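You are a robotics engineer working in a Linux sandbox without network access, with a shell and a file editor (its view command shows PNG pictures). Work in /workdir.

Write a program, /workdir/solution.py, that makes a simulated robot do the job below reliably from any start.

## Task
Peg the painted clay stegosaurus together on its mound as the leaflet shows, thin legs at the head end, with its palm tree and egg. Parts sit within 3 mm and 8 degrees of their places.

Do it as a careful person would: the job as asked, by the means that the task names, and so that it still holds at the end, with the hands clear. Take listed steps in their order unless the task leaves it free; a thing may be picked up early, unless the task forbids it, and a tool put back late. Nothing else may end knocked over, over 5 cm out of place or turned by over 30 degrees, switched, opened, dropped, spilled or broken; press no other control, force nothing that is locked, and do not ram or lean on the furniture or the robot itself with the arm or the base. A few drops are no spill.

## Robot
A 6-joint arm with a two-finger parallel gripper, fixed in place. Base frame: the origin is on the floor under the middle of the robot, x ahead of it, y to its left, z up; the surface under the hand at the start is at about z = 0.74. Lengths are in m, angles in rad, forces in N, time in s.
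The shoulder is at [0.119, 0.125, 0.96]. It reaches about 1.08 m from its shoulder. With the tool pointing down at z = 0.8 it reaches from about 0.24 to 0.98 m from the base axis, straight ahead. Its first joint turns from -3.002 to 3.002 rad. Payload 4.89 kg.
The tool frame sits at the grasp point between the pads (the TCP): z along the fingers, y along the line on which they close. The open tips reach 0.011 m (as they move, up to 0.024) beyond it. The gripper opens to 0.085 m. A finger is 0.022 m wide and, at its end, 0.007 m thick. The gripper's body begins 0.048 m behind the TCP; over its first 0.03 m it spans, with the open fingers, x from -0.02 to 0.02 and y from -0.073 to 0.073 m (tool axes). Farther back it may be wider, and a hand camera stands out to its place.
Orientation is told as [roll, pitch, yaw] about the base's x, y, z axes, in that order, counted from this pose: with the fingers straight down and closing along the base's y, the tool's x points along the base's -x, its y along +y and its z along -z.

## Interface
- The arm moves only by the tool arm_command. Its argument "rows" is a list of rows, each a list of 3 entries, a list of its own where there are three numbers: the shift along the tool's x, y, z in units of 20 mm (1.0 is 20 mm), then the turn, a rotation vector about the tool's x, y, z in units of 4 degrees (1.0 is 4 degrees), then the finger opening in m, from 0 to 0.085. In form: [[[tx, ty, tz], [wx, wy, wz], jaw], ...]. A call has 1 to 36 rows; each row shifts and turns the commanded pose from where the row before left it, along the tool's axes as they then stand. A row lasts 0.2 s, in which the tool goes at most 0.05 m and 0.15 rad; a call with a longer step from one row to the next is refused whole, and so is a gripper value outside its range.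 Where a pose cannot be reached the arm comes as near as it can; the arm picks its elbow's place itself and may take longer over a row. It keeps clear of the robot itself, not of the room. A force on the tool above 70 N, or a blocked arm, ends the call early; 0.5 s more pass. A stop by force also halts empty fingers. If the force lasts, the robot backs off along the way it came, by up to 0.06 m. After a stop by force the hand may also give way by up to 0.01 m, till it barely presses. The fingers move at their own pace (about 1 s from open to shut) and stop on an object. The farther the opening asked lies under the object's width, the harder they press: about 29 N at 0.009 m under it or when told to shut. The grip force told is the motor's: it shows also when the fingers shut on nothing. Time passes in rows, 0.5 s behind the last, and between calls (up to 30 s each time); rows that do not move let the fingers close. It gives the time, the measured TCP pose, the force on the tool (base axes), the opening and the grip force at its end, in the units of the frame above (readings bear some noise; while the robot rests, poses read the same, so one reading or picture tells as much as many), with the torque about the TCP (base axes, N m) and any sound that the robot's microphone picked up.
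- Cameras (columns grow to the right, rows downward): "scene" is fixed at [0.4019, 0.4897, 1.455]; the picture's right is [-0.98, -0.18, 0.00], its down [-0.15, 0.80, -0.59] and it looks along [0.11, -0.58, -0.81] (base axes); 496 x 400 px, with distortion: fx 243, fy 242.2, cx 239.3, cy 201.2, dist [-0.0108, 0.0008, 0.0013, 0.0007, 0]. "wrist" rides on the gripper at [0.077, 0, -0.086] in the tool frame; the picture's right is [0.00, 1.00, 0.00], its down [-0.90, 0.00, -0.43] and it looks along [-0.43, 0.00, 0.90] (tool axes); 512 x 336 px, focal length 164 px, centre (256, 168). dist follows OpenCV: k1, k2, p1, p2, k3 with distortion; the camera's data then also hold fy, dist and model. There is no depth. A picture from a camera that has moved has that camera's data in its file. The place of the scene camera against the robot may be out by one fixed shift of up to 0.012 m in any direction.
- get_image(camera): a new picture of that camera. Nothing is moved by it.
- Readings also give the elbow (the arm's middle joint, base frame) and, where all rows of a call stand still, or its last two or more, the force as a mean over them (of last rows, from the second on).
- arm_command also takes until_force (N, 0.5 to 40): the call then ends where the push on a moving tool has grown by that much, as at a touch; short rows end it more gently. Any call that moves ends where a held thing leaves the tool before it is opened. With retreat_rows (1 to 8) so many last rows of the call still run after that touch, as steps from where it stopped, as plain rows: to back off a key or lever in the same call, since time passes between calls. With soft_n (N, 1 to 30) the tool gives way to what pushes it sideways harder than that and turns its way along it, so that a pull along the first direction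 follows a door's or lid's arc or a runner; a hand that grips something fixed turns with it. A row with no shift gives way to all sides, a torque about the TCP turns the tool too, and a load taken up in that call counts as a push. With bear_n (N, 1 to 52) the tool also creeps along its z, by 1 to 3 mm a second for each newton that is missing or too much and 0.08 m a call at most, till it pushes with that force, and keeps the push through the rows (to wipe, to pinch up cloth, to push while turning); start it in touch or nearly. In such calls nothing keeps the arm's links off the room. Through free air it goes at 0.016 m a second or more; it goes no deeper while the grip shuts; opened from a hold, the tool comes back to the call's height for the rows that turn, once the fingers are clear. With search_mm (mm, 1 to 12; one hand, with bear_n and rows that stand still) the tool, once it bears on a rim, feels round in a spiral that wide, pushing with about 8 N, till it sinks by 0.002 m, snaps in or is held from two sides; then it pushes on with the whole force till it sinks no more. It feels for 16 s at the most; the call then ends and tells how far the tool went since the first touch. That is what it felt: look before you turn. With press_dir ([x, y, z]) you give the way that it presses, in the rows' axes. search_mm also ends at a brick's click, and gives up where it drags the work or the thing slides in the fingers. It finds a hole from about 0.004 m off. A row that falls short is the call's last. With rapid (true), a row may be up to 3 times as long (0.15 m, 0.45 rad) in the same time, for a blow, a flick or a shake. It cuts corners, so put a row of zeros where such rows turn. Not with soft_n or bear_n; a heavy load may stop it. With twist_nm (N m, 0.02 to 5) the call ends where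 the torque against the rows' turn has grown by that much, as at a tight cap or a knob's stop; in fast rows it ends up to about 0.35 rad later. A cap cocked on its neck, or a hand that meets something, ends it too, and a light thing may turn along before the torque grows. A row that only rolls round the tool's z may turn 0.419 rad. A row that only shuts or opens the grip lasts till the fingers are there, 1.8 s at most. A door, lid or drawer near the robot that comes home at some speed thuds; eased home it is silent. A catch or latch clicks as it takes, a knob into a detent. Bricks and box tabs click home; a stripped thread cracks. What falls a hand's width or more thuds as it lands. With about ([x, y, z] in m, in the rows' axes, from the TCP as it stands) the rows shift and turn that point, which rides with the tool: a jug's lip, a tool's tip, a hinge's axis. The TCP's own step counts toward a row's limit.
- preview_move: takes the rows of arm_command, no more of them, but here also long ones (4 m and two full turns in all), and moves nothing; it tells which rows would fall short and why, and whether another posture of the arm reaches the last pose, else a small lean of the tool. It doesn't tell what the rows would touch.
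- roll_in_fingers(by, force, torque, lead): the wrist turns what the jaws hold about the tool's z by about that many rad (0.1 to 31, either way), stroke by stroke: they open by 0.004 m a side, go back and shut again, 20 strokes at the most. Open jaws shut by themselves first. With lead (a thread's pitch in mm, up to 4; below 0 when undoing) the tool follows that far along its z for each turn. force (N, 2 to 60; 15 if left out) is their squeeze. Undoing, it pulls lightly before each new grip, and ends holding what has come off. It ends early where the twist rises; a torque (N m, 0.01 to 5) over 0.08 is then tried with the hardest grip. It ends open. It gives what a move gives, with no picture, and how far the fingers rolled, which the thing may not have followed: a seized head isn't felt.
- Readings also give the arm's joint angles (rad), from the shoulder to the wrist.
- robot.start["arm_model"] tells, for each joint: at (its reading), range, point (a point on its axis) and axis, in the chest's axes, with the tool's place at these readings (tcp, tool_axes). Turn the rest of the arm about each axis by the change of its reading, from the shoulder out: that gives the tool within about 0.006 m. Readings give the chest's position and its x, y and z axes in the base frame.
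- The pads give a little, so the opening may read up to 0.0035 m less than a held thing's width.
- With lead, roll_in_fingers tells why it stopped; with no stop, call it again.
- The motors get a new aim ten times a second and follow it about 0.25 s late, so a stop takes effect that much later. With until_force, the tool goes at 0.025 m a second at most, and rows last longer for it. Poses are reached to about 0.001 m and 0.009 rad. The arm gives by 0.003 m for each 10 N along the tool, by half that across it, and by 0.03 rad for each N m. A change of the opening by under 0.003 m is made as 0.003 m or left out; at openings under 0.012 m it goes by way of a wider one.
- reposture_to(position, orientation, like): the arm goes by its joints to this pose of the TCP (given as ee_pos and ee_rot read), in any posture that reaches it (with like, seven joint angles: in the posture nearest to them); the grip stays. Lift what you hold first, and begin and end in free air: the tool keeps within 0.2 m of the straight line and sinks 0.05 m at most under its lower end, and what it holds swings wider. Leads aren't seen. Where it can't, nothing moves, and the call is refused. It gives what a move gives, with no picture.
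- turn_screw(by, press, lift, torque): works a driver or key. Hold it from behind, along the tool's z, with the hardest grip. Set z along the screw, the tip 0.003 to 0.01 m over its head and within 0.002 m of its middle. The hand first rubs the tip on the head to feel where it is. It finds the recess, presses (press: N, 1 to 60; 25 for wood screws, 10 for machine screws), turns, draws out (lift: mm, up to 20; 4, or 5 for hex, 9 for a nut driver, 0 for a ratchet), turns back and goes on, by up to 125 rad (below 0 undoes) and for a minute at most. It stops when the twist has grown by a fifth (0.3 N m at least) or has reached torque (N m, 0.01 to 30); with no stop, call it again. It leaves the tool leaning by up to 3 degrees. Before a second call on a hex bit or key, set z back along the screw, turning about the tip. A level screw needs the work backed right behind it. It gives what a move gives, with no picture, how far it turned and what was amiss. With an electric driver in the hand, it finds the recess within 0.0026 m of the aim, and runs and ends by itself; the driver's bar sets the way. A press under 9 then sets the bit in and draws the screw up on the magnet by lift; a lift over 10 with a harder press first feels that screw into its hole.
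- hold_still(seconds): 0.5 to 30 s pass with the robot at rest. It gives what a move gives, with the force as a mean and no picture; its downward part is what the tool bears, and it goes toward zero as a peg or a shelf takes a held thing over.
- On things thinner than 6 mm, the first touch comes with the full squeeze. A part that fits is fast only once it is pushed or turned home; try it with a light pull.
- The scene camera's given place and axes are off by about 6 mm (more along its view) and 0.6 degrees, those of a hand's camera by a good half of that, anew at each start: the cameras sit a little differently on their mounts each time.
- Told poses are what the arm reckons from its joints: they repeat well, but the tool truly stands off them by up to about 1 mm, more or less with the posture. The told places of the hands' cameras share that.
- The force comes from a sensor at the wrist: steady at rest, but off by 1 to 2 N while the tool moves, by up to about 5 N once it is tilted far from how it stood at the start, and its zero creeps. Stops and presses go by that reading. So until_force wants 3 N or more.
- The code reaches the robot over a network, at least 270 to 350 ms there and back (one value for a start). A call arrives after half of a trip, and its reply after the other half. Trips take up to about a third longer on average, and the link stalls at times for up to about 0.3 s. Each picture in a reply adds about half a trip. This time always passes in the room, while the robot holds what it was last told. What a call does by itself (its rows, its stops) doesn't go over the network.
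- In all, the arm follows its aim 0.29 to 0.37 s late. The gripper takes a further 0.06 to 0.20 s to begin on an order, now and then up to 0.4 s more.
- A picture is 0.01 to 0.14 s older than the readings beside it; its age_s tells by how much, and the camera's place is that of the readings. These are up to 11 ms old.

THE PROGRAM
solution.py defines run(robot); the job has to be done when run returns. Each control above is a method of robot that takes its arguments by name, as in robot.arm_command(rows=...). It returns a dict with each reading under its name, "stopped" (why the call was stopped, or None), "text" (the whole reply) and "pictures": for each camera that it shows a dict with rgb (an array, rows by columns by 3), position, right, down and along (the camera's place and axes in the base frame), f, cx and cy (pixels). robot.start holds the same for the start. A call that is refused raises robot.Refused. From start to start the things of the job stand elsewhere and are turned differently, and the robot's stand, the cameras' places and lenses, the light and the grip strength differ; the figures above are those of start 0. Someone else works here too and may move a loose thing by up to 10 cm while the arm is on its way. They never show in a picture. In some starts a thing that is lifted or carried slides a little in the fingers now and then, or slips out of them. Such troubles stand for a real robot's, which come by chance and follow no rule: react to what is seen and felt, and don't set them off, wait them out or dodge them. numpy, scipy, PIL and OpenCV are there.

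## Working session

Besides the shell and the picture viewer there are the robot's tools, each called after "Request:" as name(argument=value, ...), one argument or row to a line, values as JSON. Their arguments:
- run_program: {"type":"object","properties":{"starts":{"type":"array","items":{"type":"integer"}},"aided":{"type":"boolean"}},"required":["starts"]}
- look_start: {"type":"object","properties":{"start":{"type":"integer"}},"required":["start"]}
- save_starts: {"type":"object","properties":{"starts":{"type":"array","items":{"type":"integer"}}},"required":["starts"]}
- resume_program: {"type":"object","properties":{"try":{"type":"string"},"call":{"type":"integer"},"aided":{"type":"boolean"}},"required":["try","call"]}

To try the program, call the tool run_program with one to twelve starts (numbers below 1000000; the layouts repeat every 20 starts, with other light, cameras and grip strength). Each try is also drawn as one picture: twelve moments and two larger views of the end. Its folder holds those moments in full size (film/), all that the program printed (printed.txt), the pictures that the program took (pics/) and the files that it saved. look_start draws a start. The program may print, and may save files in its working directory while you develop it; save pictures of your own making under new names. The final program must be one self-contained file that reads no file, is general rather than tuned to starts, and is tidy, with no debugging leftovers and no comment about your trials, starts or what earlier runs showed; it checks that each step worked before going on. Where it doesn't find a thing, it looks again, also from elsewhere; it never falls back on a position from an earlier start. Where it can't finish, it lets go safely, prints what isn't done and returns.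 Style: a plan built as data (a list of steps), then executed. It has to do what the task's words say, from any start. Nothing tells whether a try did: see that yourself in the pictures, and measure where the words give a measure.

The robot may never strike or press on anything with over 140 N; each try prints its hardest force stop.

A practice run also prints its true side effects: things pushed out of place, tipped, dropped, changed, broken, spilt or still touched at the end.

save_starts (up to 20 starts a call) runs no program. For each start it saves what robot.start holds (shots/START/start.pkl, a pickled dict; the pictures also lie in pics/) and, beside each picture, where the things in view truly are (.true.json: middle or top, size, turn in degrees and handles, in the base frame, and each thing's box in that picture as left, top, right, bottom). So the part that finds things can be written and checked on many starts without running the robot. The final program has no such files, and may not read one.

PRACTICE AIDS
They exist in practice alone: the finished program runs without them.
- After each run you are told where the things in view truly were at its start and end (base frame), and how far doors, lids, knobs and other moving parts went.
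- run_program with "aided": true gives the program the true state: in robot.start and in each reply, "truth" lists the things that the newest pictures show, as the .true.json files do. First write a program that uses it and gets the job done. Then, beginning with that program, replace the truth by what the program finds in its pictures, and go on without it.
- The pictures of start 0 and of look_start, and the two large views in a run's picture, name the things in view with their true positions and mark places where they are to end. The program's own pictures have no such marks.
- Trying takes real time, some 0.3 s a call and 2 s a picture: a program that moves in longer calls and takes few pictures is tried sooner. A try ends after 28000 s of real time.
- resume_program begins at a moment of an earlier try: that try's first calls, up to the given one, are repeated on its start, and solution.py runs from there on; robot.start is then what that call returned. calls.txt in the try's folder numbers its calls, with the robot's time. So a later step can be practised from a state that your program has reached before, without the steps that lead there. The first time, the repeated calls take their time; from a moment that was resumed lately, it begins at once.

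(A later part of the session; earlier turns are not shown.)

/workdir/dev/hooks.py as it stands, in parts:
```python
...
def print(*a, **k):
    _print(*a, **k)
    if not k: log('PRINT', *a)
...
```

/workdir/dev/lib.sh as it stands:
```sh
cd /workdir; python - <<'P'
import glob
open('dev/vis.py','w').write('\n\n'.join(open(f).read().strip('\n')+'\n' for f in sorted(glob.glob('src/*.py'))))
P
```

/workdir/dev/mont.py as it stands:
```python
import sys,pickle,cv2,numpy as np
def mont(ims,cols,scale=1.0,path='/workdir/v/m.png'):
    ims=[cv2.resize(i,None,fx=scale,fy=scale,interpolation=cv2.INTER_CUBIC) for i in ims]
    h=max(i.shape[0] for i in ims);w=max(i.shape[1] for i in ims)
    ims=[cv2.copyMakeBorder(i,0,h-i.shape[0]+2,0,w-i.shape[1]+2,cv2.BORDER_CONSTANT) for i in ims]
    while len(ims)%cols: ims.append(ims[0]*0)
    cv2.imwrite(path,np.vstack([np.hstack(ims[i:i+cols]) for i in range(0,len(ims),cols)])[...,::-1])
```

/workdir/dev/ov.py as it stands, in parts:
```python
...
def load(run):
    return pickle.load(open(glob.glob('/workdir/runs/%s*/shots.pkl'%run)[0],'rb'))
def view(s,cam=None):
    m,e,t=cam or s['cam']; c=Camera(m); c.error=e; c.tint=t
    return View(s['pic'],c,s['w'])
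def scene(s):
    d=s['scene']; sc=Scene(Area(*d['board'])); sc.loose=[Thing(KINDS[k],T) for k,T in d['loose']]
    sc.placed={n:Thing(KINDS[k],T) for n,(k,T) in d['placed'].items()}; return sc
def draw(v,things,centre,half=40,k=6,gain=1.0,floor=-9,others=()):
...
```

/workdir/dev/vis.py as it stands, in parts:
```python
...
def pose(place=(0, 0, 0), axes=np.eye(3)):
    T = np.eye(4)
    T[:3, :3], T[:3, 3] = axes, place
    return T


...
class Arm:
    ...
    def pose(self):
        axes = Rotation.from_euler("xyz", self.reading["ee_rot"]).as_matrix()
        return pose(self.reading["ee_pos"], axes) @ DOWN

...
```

View /workdir/v/a.png

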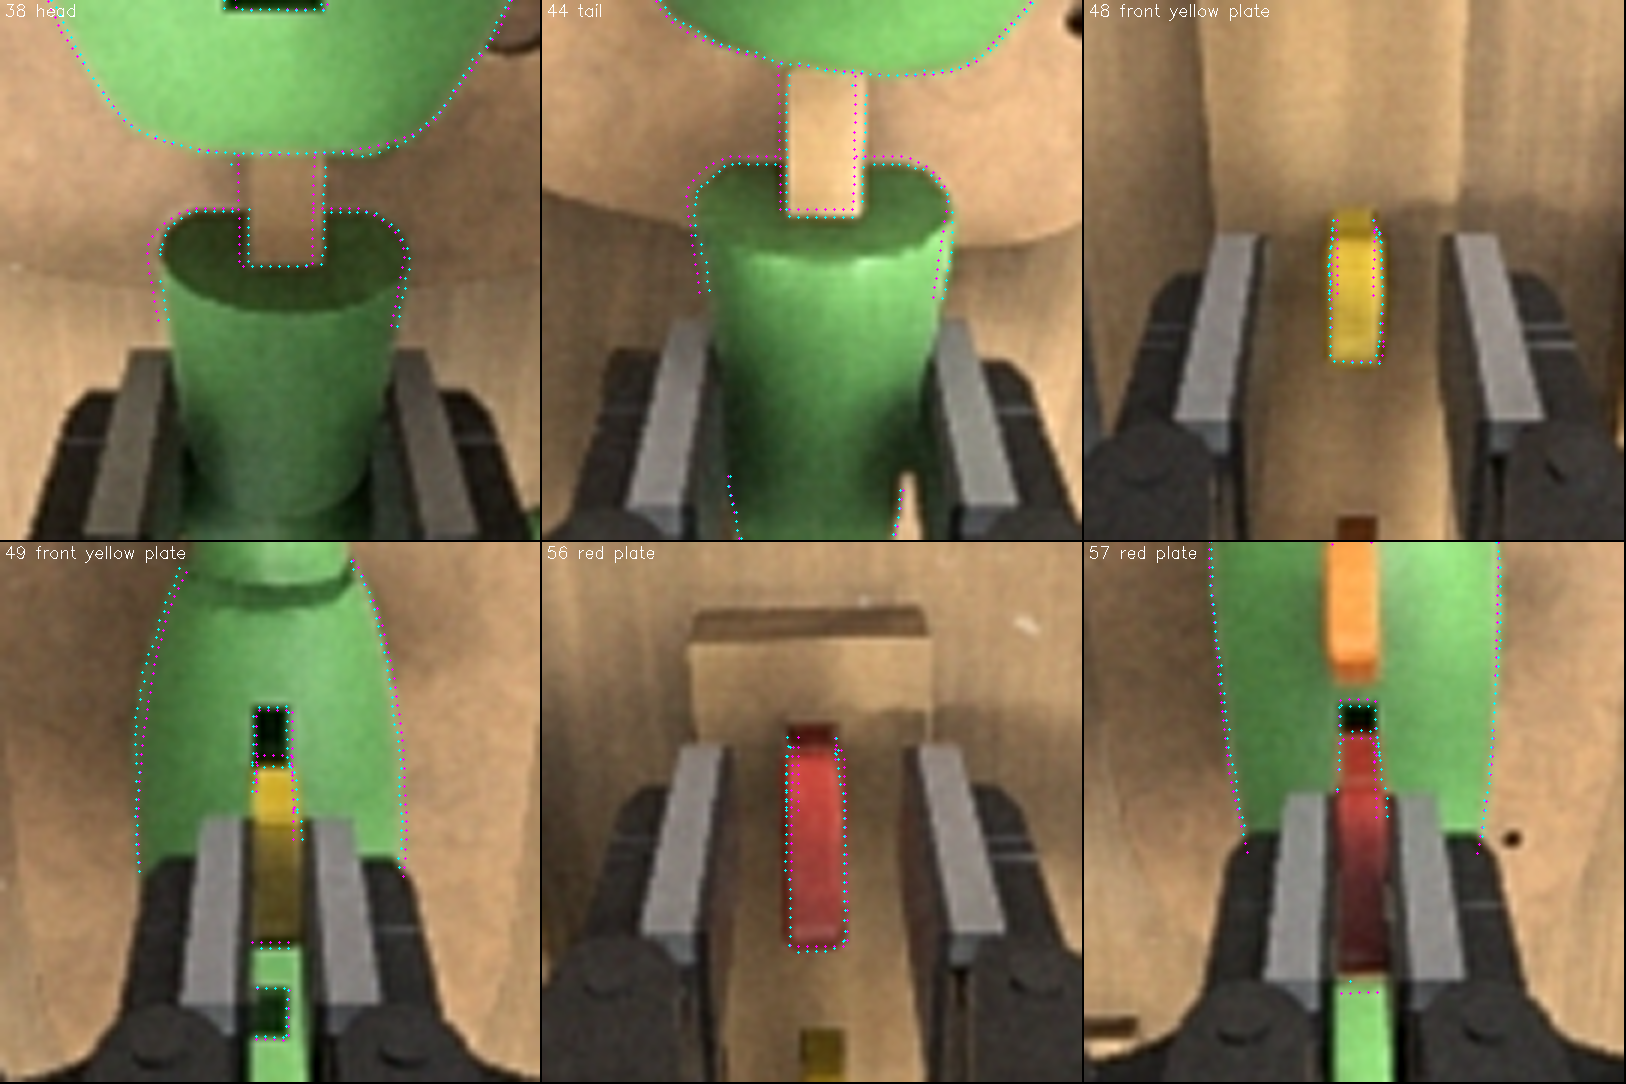

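```bash
cd /workdir/dev && cat > tr.py <<'E'
from ov import *
S=load(sys.argv[1]); keys=sys.argv[3:]
for i in eval(sys.argv[2]):
    s=S[i]; print(i,s['step'][:12],' | '.join('%s %s y%s t%s'%(t['name'].split()[-1],[round(x*1000) for x in t['centre']],t['yaw'],t['tilt']) for k in keys for t in s['truth'] if k in t['name']))
E
python tr.py 009 "range(31,64)" body head tail\  "dinosaur tail" | cut -c1-200; cat > t6.py <<'E'
from ov import *
S=load('009'); ims=[]
for i,n in ((41,'head'),(46,'tail'),(49,'head'),(50,'head'),(63,'tail'),(63,'head')):
    s=S[i]; v=view(s); sc=scene(s); t=sc.placed[n]
    ims.append(draw(v,[],t.pose[:3,3],half=45,k=6))
mont(ims,3,1,'/workdir/v/a.png')
E
python t6.py
```

```text
31 body body [738, 120, 834] y-90.0 t0 | head [588, 378, 765] y-90.0 t0 | spike [643, -185, 774] y-90.0 t0 | spike [578, -5, 774] y-90.0 t0 | tail [678, 363, 764] y-90.0 t0
32 head body [738, 120, 834] y-90.0 t0 | head [588, 378, 765] y-90.0 t0 | tail [678, 363, 764] y-90.0 t0
33 head body [738, 120, 834] y-90.0 t0 | head [620, 326, 765] y-95.0 t0 | tail [678, 363, 764] y-90.0 t0
34 head body [738, 120, 834] y-90.0 t0 | head [620, 326, 765] y-95.0 t0 | spike [578, -5, 774] y-90.0 t0 | tail [678, 363, 764] y-90.0 t0
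35 head body [738, 120, 834] y-90.0 t0 | head [620, 326, 765] y-95.0 t0 | tail [678, 363, 764] y-90.0 t0
36 head body [738, 120, 834] y-90.0 t0 | head [620, 326, 765] y-95.0 t0 | tail [678, 363, 764] y-90.0 t0
37 head body [738, 120, 834] y-90.0 t0 | head [620, 326, 765] y-95.0 t0 | tail [678, 363, 764] y-90.0 t0
38 head body [738, 120, 834] y-90.0 t0 | head [738, 237, 821] y-91.0 t0 | tail [678, 363, 764] y-90.0 t0
39 head body [738, 119, 834] y-91.0 t0 | head [739, 237, 820] y-91.0 t1 | tail [678, 363, 764] y-90.0 t0
40 head body [738, 119, 834] y-90.0 t0 | head [738, 236, 821] y-91.0 t1 | tail [678, 363, 764] y-90.0 t0
41 head body [738, 119, 834] y-90.0 t0 | head [739, 215, 821] y-92.0 t2 | tail [678, 363, 764] y-90.0 t0
42 tail body [738, 119, 834] y-90.0 t0 | head [739, 215, 821] y-92.0 t2 | tail [678, 363, 764] y-90.0 t0
43 tail body [738, 119, 834] y-90.0 t0 | head [739, 215, 821] y-92.0 t2 | tail [678, 363, 764] y-90.0 t0
44 tail body [738, 119, 834] y-90.0 t0 | head [739, 215, 821] y-92.0 t2 | spike [578, -5, 774] y-90.0 t0 | tail [745, -13, 822] y-83.0 t1
45 tail body [738, 121, 834] y-90.0 t0 | head [739, 217, 821] y-92.0 t2 | spike [578, -5, 774] y-90.0 t0 | tail [744, -12, 820] y-84.0 t1
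46 tail body [738, 121, 834] y-90.0 t0 | head [739, 217, 821] y-92.0 t2 | spike [578, -5, 774] y-90.0 t0 | tail [737, 11, 820] y-91.0 t2
47 front yellow body [738, 121, 834] y-90.0 t0 | head [739, 217, 821] y-92.0 t2 | spike [578, -5, 774] y-90.0 t0 | tail [737, 11, 820] y-91.0 t2
48 front yellow body [738, 121, 834] y-90.0 t0 | head [739, 217, 821] y-92.0 t2 | spike [578, -5, 774] y-90.0 t0 | tail [737, 11, 820] y-91.0 t2
49 front yellow body [738, 121, 834] y-90.0 t0 | head [739, 217, 821] y-92.0 t2 | spike [578, -5, 774] y-90.0 t0 | tail [737, 11, 820] y-91.0 t2
50 front yellow body [738, 121, 834] y-90.0 t0 | head [739, 217, 821] y-92.0 t2 | tail [737, 11, 820] y-91.0 t2
51 front orange body [738, 121, 834] y-90.0 t0 | head [739, 217, 821] y-92.0 t2 | spike [643, -185, 774] y-90.0 t0 | spike [578, -5, 774] y-90.0 t0 | tail [737, 11, 820] y-91.0 t2
52 front orange body [738, 121, 834] y-90.0 t0 | head [739, 217, 821] y-92.0 t2 | spike [578, -5, 774] y-90.0 t0 | tail [737, 11, 820] y-91.0 t2
53 front orange body [738, 121, 834] y-90.0 t0 | head [739, 217, 821] y-92.0 t2 | spike [578, -5, 774] y-90.0 t0 | tail [737, 11, 820] y-91.0 t2
54 front orange body [738, 121, 834] y-90.0 t0 | head [739, 217, 821] y-92.0 t2 | spike [578, -5, 774] y-90.0 t0 | tail [737, 11, 820] y-91.0 t2
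55 red plate body [738, 121, 834] y-90.0 t0 | head [739, 217, 821] y-92.0 t2 | spike [643, -185, 774] y-90.0 t0 | spike [578, -5, 774] y-90.0 t0 | tail [737, 11, 820] y-91.0 t2
56 red plate body [738, 121, 834] y-90.0 t0 | head [739, 217, 821] y-92.0 t2 | spike [643, -185, 774] y-90.0 t0 | spike [578, -5, 774] y-90.0 t0 | tail [737, 11, 820] y-91.0 t2
57 red plate body [738, 121, 834] y-90.0 t0 | head [739, 217, 821] y-92.0 t2 | spike [578, -5, 774] y-90.0 t0 | tail [737, 11, 820] y-91.0 t2
58 red plate body [738, 121, 834] y-90.0 t0 | head [739, 217, 821] y-92.0 t2 | spike [578, -5, 774] y-90.0 t0 | tail [737, 11, 820] y-92.0 t2
59 red plate body [738, 120, 834] y-90.0 t0 | head [739, 216, 821] y-92.0 t2 | spike [578, -5, 774] y-90.0 t0 | tail [737, 10, 820] y-92.0 t2
60 red plate body [739, 120, 834] y-90.0 t0 | head [740, 216, 821] y-92.0 t2 | spike [578, -5, 774] y-90.0 t0 | tail [737, 10, 820] y-92.0 t2
61 red plate body [739, 120, 834] y-90.0 t0 | head [740, 216, 821] y-92.0 t2 | spike [578, -5, 774] y-90.0 t0 | tail [737, 10, 820] y-92.0 t2
62 red plate body [739, 120, 834] y-90.0 t0 | head [740, 215, 821] y-92.0 t2 | spike [578, -5, 774] y-90.0 t0 | tail [737, 9, 820] y-92.0 t2
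63 red plate body [738, 119, 834] y-90.0 t0 | head [739, 215, 821] y-92.0 t2 | spike [578, -5, 774] y-90.0 t0 | tail [737, 9, 820] y-92.0 t2
```

View /workdir/runs/009_start0/film.png

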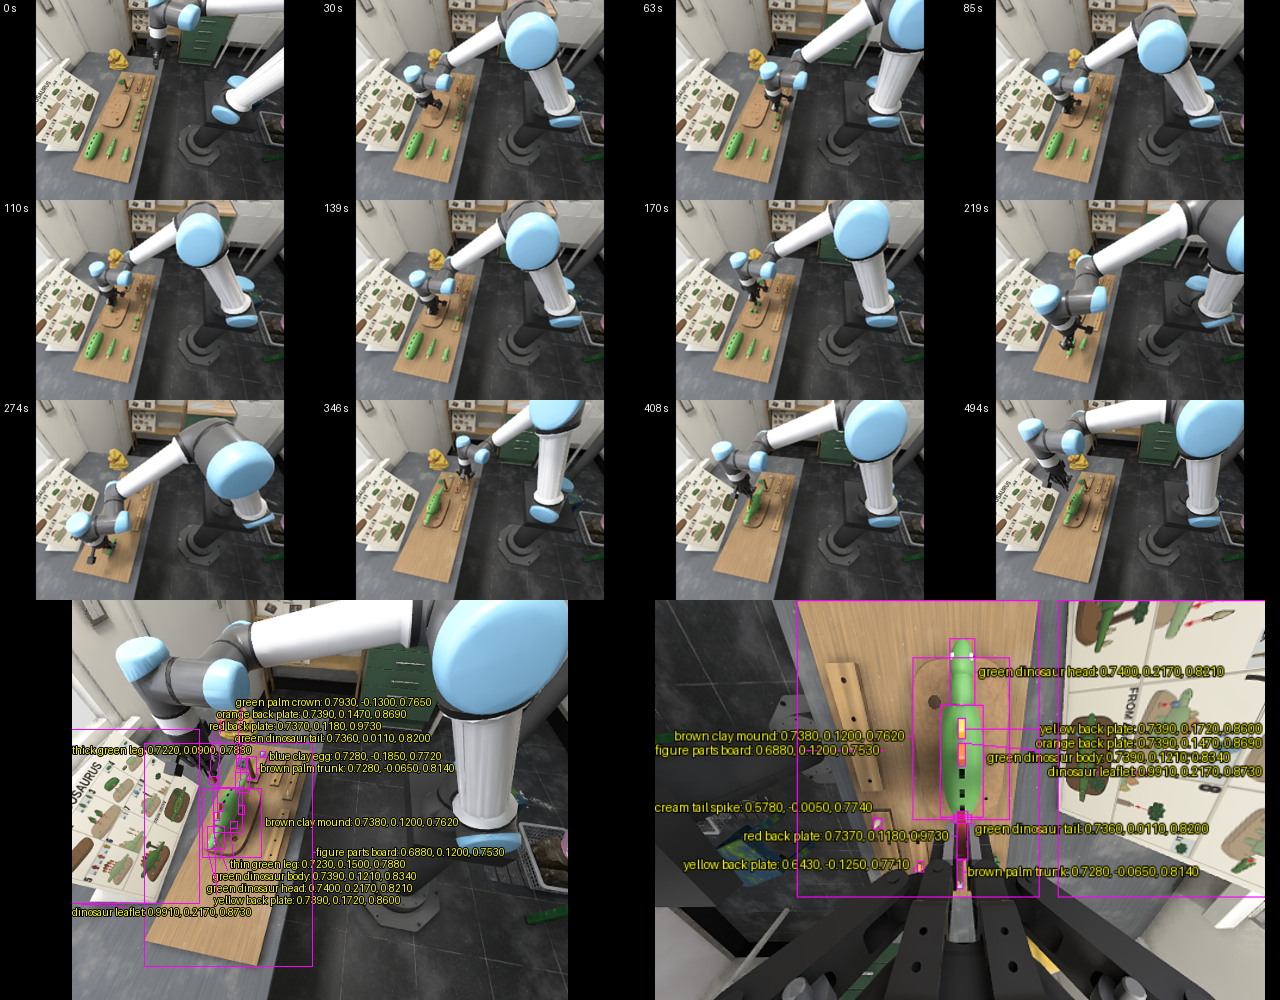

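```bash
cd /workdir; wc -l src/*; cat dev/build.sh
```

```text
   74 src/a_geom.py
  191 src/b_kit.py
   48 src/c_hand.py
  404 src/d_vision.py
  116 src/e_arm.py
   42 src/f_plan.py
   89 src/g_scene.py
  397 src/h_job.py
 1361 total
# usage: build.sh final | build.sh dev [stop step name]
cd /workdir; bash dev/lib.sh; cp dev/vis.py solution.py
if [ "$1" = dev ]; then cat dev/hooks.py >> solution.py; echo "STOP_AT = '$2'" >> solution.py; fi
python -m py_compile solution.py && wc -l solution.py
```

```bash
cd /workdir; cat src/a_geom.py src/b_kit.py src/c_hand.py
```

```text
"""Peg the clay stegosaurus together on its mound, in the order of the leaflet.

The wrist camera is first calibrated on the holes of the mound. Parts are found by their paint and
measured by fitting outline models to the pictures. PLAN lists the steps; each one is picked,
measured in the hand, pegged in under a force guard, let go and checked by eye.
"""
from collections import namedtuple
from itertools import combinations, permutations, product

import cv2
import numpy as np
from scipy.optimize import least_squares
from scipy.spatial import ConvexHull
from scipy.spatial.transform import Rotation

MM = 0.001
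DEG = np.pi / 180
X, Y, Z = np.eye(3)


# ---------------------------------------------------------------------------------------------
# Poses: 4 x 4 matrices, metres and radians
# ---------------------------------------------------------------------------------------------

def pose(place=(0, 0, 0), axes=np.eye(3)):
    T = np.eye(4)
    T[:3, :3], T[:3, 3] = axes, place
    return T


def turn(vector, about=(0, 0, 0)):
    """The rotation by this rotation vector about a point."""
    R = Rotation.from_rotvec(vector).as_matrix()
    return pose(np.asarray(about) - R @ about, R)


def flat_pose(x, y, z, yaw):
    return pose((x, y, z)) @ turn(Z * yaw)


def inverse(T):
    return pose(-T[:3, :3].T @ T[:3, 3], T[:3, :3].T)


def apply(T, points):
    return np.asarray(points) @ T[:3, :3].T + T[:3, 3]


def unit(vector):
    return vector / np.linalg.norm(vector)


def rotvec(T):
    return Rotation.from_matrix(T[:3, :3]).as_rotvec()


def heading(T):
    return np.arctan2(T[1, 0], T[0, 0])


def angle_between(a, b):
    return np.arccos(np.clip(a @ b, -1, 1))


def swing(a, b):
    """The shortest rotation vector that takes direction a to direction b."""
    axis = np.cross(a, b)
    size = np.linalg.norm(axis)
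    return axis / size * angle_between(a, b) if size > 1e-9 else np.zeros(3)


def ramp(value, zero, one):
    return np.clip((value - zero) / (one - zero), 0, 1)


# ---------------------------------------------------------------------------------------------
# The kit. Sizes are in mm. A part's frame has its origin at the foot, x toward the head, z up.
# ---------------------------------------------------------------------------------------------

MOUND_HEIGHT = 20 * MM
RACK_HEIGHT = 14 * MM
BOARD_THICKNESS = 12 * MM
TABLE_GUESS = 0.74

Piece = namedtuple("Piece", "paint points normal", defaults=[None])

# A solid is bounded by planes that face these ways.
FACINGS = np.unique([np.round(unit(np.array(v, float)), 6) for v in product(range(-2, 3), repeat=3) if any(v)], axis=0)


def lathe(profile, count=24):
    """Points of a round solid, from (z, radius) pairs."""
    angles = np.arange(count) * 2 * np.pi / count
    return np.array([[r * np.cos(a), r * np.sin(a), z] for z, r in profile for a in angles]) * MM


def loft(sections, power=2.0, count=40):
    """Points of a flat-bellied solid, from (x, half width, half height, middle height) sections."""
    angles = np.arange(count) * 2 * np.pi / count
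    ring = np.c_[np.cos(angles), np.sin(angles)]
    ring = np.sign(ring) * abs(ring) ** (2 / power)
    return np.array([[x, w * a, max(0, z + h * b)] for x, w, h, z in sections for a, b in ring]) * MM


def block(xs, ys, zs):
    return np.array(list(product(xs, ys, zs)), float) * MM


def round_hole(x, y, z, radius):
    return Piece("hole", lathe([(z, radius)], 16) + np.array([x, y, 0]) * MM, Z)


class Kind:
    """A sort of part: convex pieces, how it stands at the start, and where it is gripped.

    symmetry: the turns about z that leave it the same (0 for a round part).
    stand: the height of its foot over the board. sunk: how deep it stands in its rack.
    grip: the point between the pads, the width there, and how far the tips reach past that point.
    """

    def __init__(self, name, pieces, symmetry=1, stand=0.0, grip=((0, 0, 0), 0, 0)):
        self.name, self.pieces, self.symmetry = name, pieces, symmetry
        self.paint = pieces[0].paint
        self.stand = stand * MM
        self.sunk = RACK_HEIGHT - self.stand if stand else 0.0
        self.grip_point, self.width, self.overlap = np.array(grip[0]) * MM, grip[1] * MM, grip[2] * MM
        self.solids = [piece.points for piece in pieces if piece.paint != "hole"]
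        self.points = np.vstack(self.solids)
        self.middle = (self.points.min(0) + self.points.max(0)) / 2
        painted = np.vstack([piece.points for piece in pieces if piece.paint == self.paint])
        self.paint_middle = (painted.min(0) + painted.max(0)) / 2
        self.radius = np.linalg.norm(self.points - self.middle, axis=1).max()
        self.bounds = np.array([(points @ FACINGS.T).max(0) for points in self.solids])
        self.skin = np.vstack([skin_points(points, np.clip(self.radius / 20, 2.5 * MM, 6 * MM))
                               for points in self.solids])

    def gap(self, points):
        """The least distance of points in this frame from the part; below 0 where one lies inside."""
        points = points[np.linalg.norm(points - self.middle, axis=1) < self.radius + 0.03]
        heights = points @ FACINGS.T
        return min((heights - bounds).max(1).min(initial=0.03) for bounds in self.bounds)


class Thing:
    """A part and its pose; home is where it belongs once it is pegged in."""

    def __init__(self, kind, T):
        self.kind, self.pose, self.home = kind, T, T

    @property
    def middle(self):
        return apply(self.pose, self.kind.middle)

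    def solids(self):
        return [apply(self.pose, points) for points in self.kind.solids]

    def hides(self, eye, points):
        """Which points lie behind this thing, as seen from the eye."""
        back = inverse(self.pose)
        start = apply(back, eye)
        rays = apply(back, points) - start
        passing = np.linalg.norm(np.cross(self.kind.middle - start, rays), axis=1) / np.linalg.norm(rays, axis=1)
        near, hidden = passing < self.kind.radius, np.zeros(len(points), bool)
        if near.any():
            rates = rays[near] @ FACINGS.T + 1e-12
            for bounds in self.kind.bounds:
                shares = (bounds - FACINGS @ start) / rates
                enter, leave = np.where(rates < 0, shares, 0).max(1), np.where(rates > 0, shares, 9).min(1)
                hidden[near] |= (enter < leave) & (enter < 0.98)
        return hidden


def skin_points(points, gap):
    """Points spread over the surface of a convex solid, about a gap apart."""
    faces = points[ConvexHull(points, qhull_options="QJ").simplices]
    spread = []
    for a, b, c in faces:
        n = int(max(np.linalg.norm(b - a), np.linalg.norm(c - a), np.linalg.norm(c - b)) / gap) + 1
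        i, j = np.triu_indices(n + 1)
        spread.append(a + np.outer(i / n, b - a) + np.outer((j - i) / n, c - a))
    spread = np.vstack(spread)
    return spread[np.unique(np.round(spread / gap), axis=0, return_index=True)[1]]


def leg_kind(name, radius):
    return Kind(name, [
        Piece("green", lathe([(18.3, radius - 0.17), (44.5, radius - 0.68), (46, radius - 1.68)], 32)),
        Piece(None, lathe([(12, radius), (17, radius)])),
        Piece(None, lathe([(0, 1.8), (1.5, 2.6), (12, 2.6)], 12)),
        Piece("peg", lathe([(46, 2.6), (54.5, 2.6), (56, 1.7)], 12)),
    ], symmetry=0, stand=2, grip=((0, 0, 30), 2 * radius, 12))


def plate_kind(paint, half_width, waist, top):
    outline = [(5.5, 15), (half_width, waist - 1), (half_width, waist + 1), (1.2, top)]
    blade = np.vstack([block((-x, x), (-3.2, 3.2), [z]) for x, z in outline])
    return Kind(paint + " plate", [Piece(paint, blade), Piece(paint, block((-5.7, 5.7), (-2.6, 2.6), (0, 16)))],
                symmetry=2, stand=2, grip=((0, 0, 28), 7, 6))


def body_kind():
    half = [(0, 28, 41.3), (22, 27.8, 40.5), (40, 25.9, 39), (54, 23.3, 34), (64, 20.4, 29.8), (71.7, 16.5, 24)]
    pieces = [Piece("green", loft([(s * x, w, h, 15.7) for x, w, h in half for s in (-1, 1) if x or s > 0], 2.38))]
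    for x, z, slope in [(-52, 50.4, 2.1), (-27, 55.4, 0.75), (0, 56.6, 0), (27, 55.4, -0.75), (52, 50.4, -2.1)]:
        rim = np.vstack([block([x + s * 6.1], (-3.03, 3.03), [z + s * slope]) for s in (-1, 1)])
        pieces.append(Piece("hole", rim, Z))
    pieces += [Piece("hole", block([s * 71.7], (-4, 4), (10, 18)), s * X) for s in (-1, 1)]
    return Kind("body", pieces, symmetry=2, grip=((0, 0, 22), 57, 10))


def crown_kind():
    angles = np.arange(16) * np.pi / 8
    leaf = np.array([[17.85 + 8.8 * np.cos(a), 5.2 * np.sin(a), z] for a in angles for z in (11.4, 15.8)]) * MM
    pieces = [Piece("green", apply(turn(Z * k * np.pi / 4), leaf)) for k in range(8)]
    return Kind("palm crown", pieces + [Piece("green", lathe([(0, 8.4), (20, 8), (26, 3)]))],
                symmetry=8, grip=((0, 0, 13.5), 54, 8.5))


THIN_LEG = leg_kind("thin leg", 10)
THICK_LEG = leg_kind("thick leg", 13)
BODY = body_kind()
HEAD = Kind("head", [
    Piece("green", loft([(0, 14.76, 15.6, 10.72), (31.3, 11.59, 12.17, 10.84)])),
    Piece("green", loft([(29.3, 11.83, 11.18, 9.67), (34.3, 13.55, 13.06, 9.89), (41.3, 13.69, 13.69, 9.6),
                         (49.3, 11.64, 12.32, 9.64), (56.3, 9.34, 9.33, 9.19), (61.3, 5.28, 5.43, 9.51),
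                         (63, 2, 1.8, 9.57)])),
    Piece("peg", block((-17.3, 0), (-4, 4), (7.8, 15.8))),
], grip=((27, 0, 10.5), 26, 7.5))
TAIL = Kind("tail", [
    Piece("green", loft([(0, 14.87, 15.7, 10.4), (-30.8, 12.84, 13.33, 9), (-62.8, 9.97, 11.97, 7.78),
                         (-88.8, 7.54, 8.44, 7.06), (-91.1, 5.53, 6.21, 7)])),
    Piece("peg", block((0, 17.5), (-4, 4), (7.3, 15.3))),
    round_hole(-48, 0, 20.7, 2.06), round_hole(-76, 0, 16.6, 2.06),
], grip=((-30, 0, 9.5), 26, 7))
YELLOW_PLATE = plate_kind("yellow", 9.5, 24.3, 35.3)
ORANGE_PLATE = plate_kind("orange", 11.1, 26.5, 40.2)
RED_PLATE = plate_kind("red", 12.5, 29.6, 47.2)
SPIKE = Kind("tail spike", [
    Piece("cream", lathe([(17.2, 5), (20, 6.2), (26, 5.9), (34, 4), (43.5, 0.8)], 20)),
    Piece("peg", lathe([(0, 1.1), (1.2, 1.8), (17, 1.8)], 12)),
], symmetry=0, stand=1, grip=((0, 0, 22.5), 12, 5.5))
EGG = Kind("egg", [
    Piece("blue", lathe([(0, 2), (2, 5.3), (6, 8.5), (11, 9.7), (17, 9.6), (22, 7.7), (25.5, 5.2), (27.8, 1)], 32)),
], symmetry=0, stand=7, grip=((0, 0, 14.5), 20, 4))
TRUNK = Kind("palm trunk", [
    Piece("bark", lathe([(12, 8.6), (60, 7.9), (110.5, 6.85)])),
    Piece(None, lathe([(0, 2), (1.5, 3), (12, 3)], 12)),
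    Piece("peg", lathe([(111, 3.2), (119, 3.2), (121, 2)], 12)),
], symmetry=0, stand=2, grip=((0, 0, 90), 15.2, 8))
CROWN = crown_kind()

# The mound's frame lies on its top, amid the four leg holes; the egg's hollow is at the head end.
MOUND_HOLES = np.array([[30, 15.5, 0], [30, -15.5, 0], [-30, 15.5, 0], [-30, -15.5, 0], [-82, -43, 0]]) * MM
MOUND_OUTLINE = np.array([[128 * np.sign(np.cos(a)) * abs(np.cos(a)) ** 0.5,
                           72 * np.sign(np.sin(a)) * abs(np.sin(a)) ** 0.5, z]
                          for a in np.arange(40) * np.pi / 20 for z in (-20, 0)]) * MM
MOUND = Kind("mound", [Piece(None, MOUND_OUTLINE), round_hole(75, 36, 0, 9)]
             + [round_hole(x, y, 0, 2.8) for x, y, _ in MOUND_HOLES / MM])

RACK = Kind("rack", [Piece(None, block((-20, 20), (-20, 20), (0, RACK_HEIGHT / MM)))])

# What the kit holds, in the order in which it is told apart: large things first.
CONTENTS = [BODY, TAIL, HEAD, CROWN, THICK_LEG, THICK_LEG, THIN_LEG, THIN_LEG, TRUNK, EGG, RED_PLATE,
            ORANGE_PLATE, ORANGE_PLATE, YELLOW_PLATE, YELLOW_PLATE, SPIKE, SPIKE]


# ---------------------------------------------------------------------------------------------
# The hand, as boxes in the tool frame
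# ---------------------------------------------------------------------------------------------

DOWN = pose(axes=np.diag([-1.0, 1.0, -1.0]))
WIDE_OPEN = 0.085


def tip_reach(opening):
    """How far the finger tips stand beyond the tool point."""
    return 0.024 - 0.057 * (1 - np.sqrt(1 - ((opening / 2 - 0.0063) / 0.057) ** 2))


def finger_boxes(opening):
    """Pads, finger links and palm, each as its low and its high corner."""
    tip, inner = tip_reach(opening) / MM, opening / 2 / MM
    boxes = [[(-20, -73, -80), (20, 73, -48)]]
    for half_depth, near, far, low, high in [
            (11, inner, inner + 7.5, tip - 38, tip),
            (11, inner + 6, inner + 14, tip - 38, tip - 17),
            (19.5, inner + 1, inner + 20, tip - 52, tip - 38),
            (19.5, min(inner + 1, 0.6 * inner + 8), min(inner + 45, 75), -50, tip - 50)]:
        boxes += [[(-half_depth, near, low), (half_depth, far, high)],
                  [(-half_depth, -far, low), (half_depth, -near, high)]]
    return np.array(boxes) * MM


WRIST_BOXES = np.array([[(-39, -48, -135), (39, 48, -72)], [(-52, -52, -300), (52, 52, -135)],
                        [(30, -24, -125), (102, 24, -76)]]) * MM


def hand_boxes(opening):
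    return np.concatenate([finger_boxes(opening), WRIST_BOXES])


def box_clearance(boxes, points):
    """The least distance of any point from any box; below 0 where one lies inside."""
    points = points[((points > boxes[:, 0].min(0) - 0.02) & (points < boxes[:, 1].max(0) + 0.02)).all(1)]
    if len(points) == 0:
        return 0.02
    gaps = np.maximum(boxes[:, None, 0] - points, points - boxes[:, None, 1])
    return (np.linalg.norm(np.maximum(gaps, 0), axis=2) + np.minimum(gaps.max(2), 0)).min()


def box_corners(boxes):
    return np.array([corner for box in boxes for corner in product(*box.T)])
```

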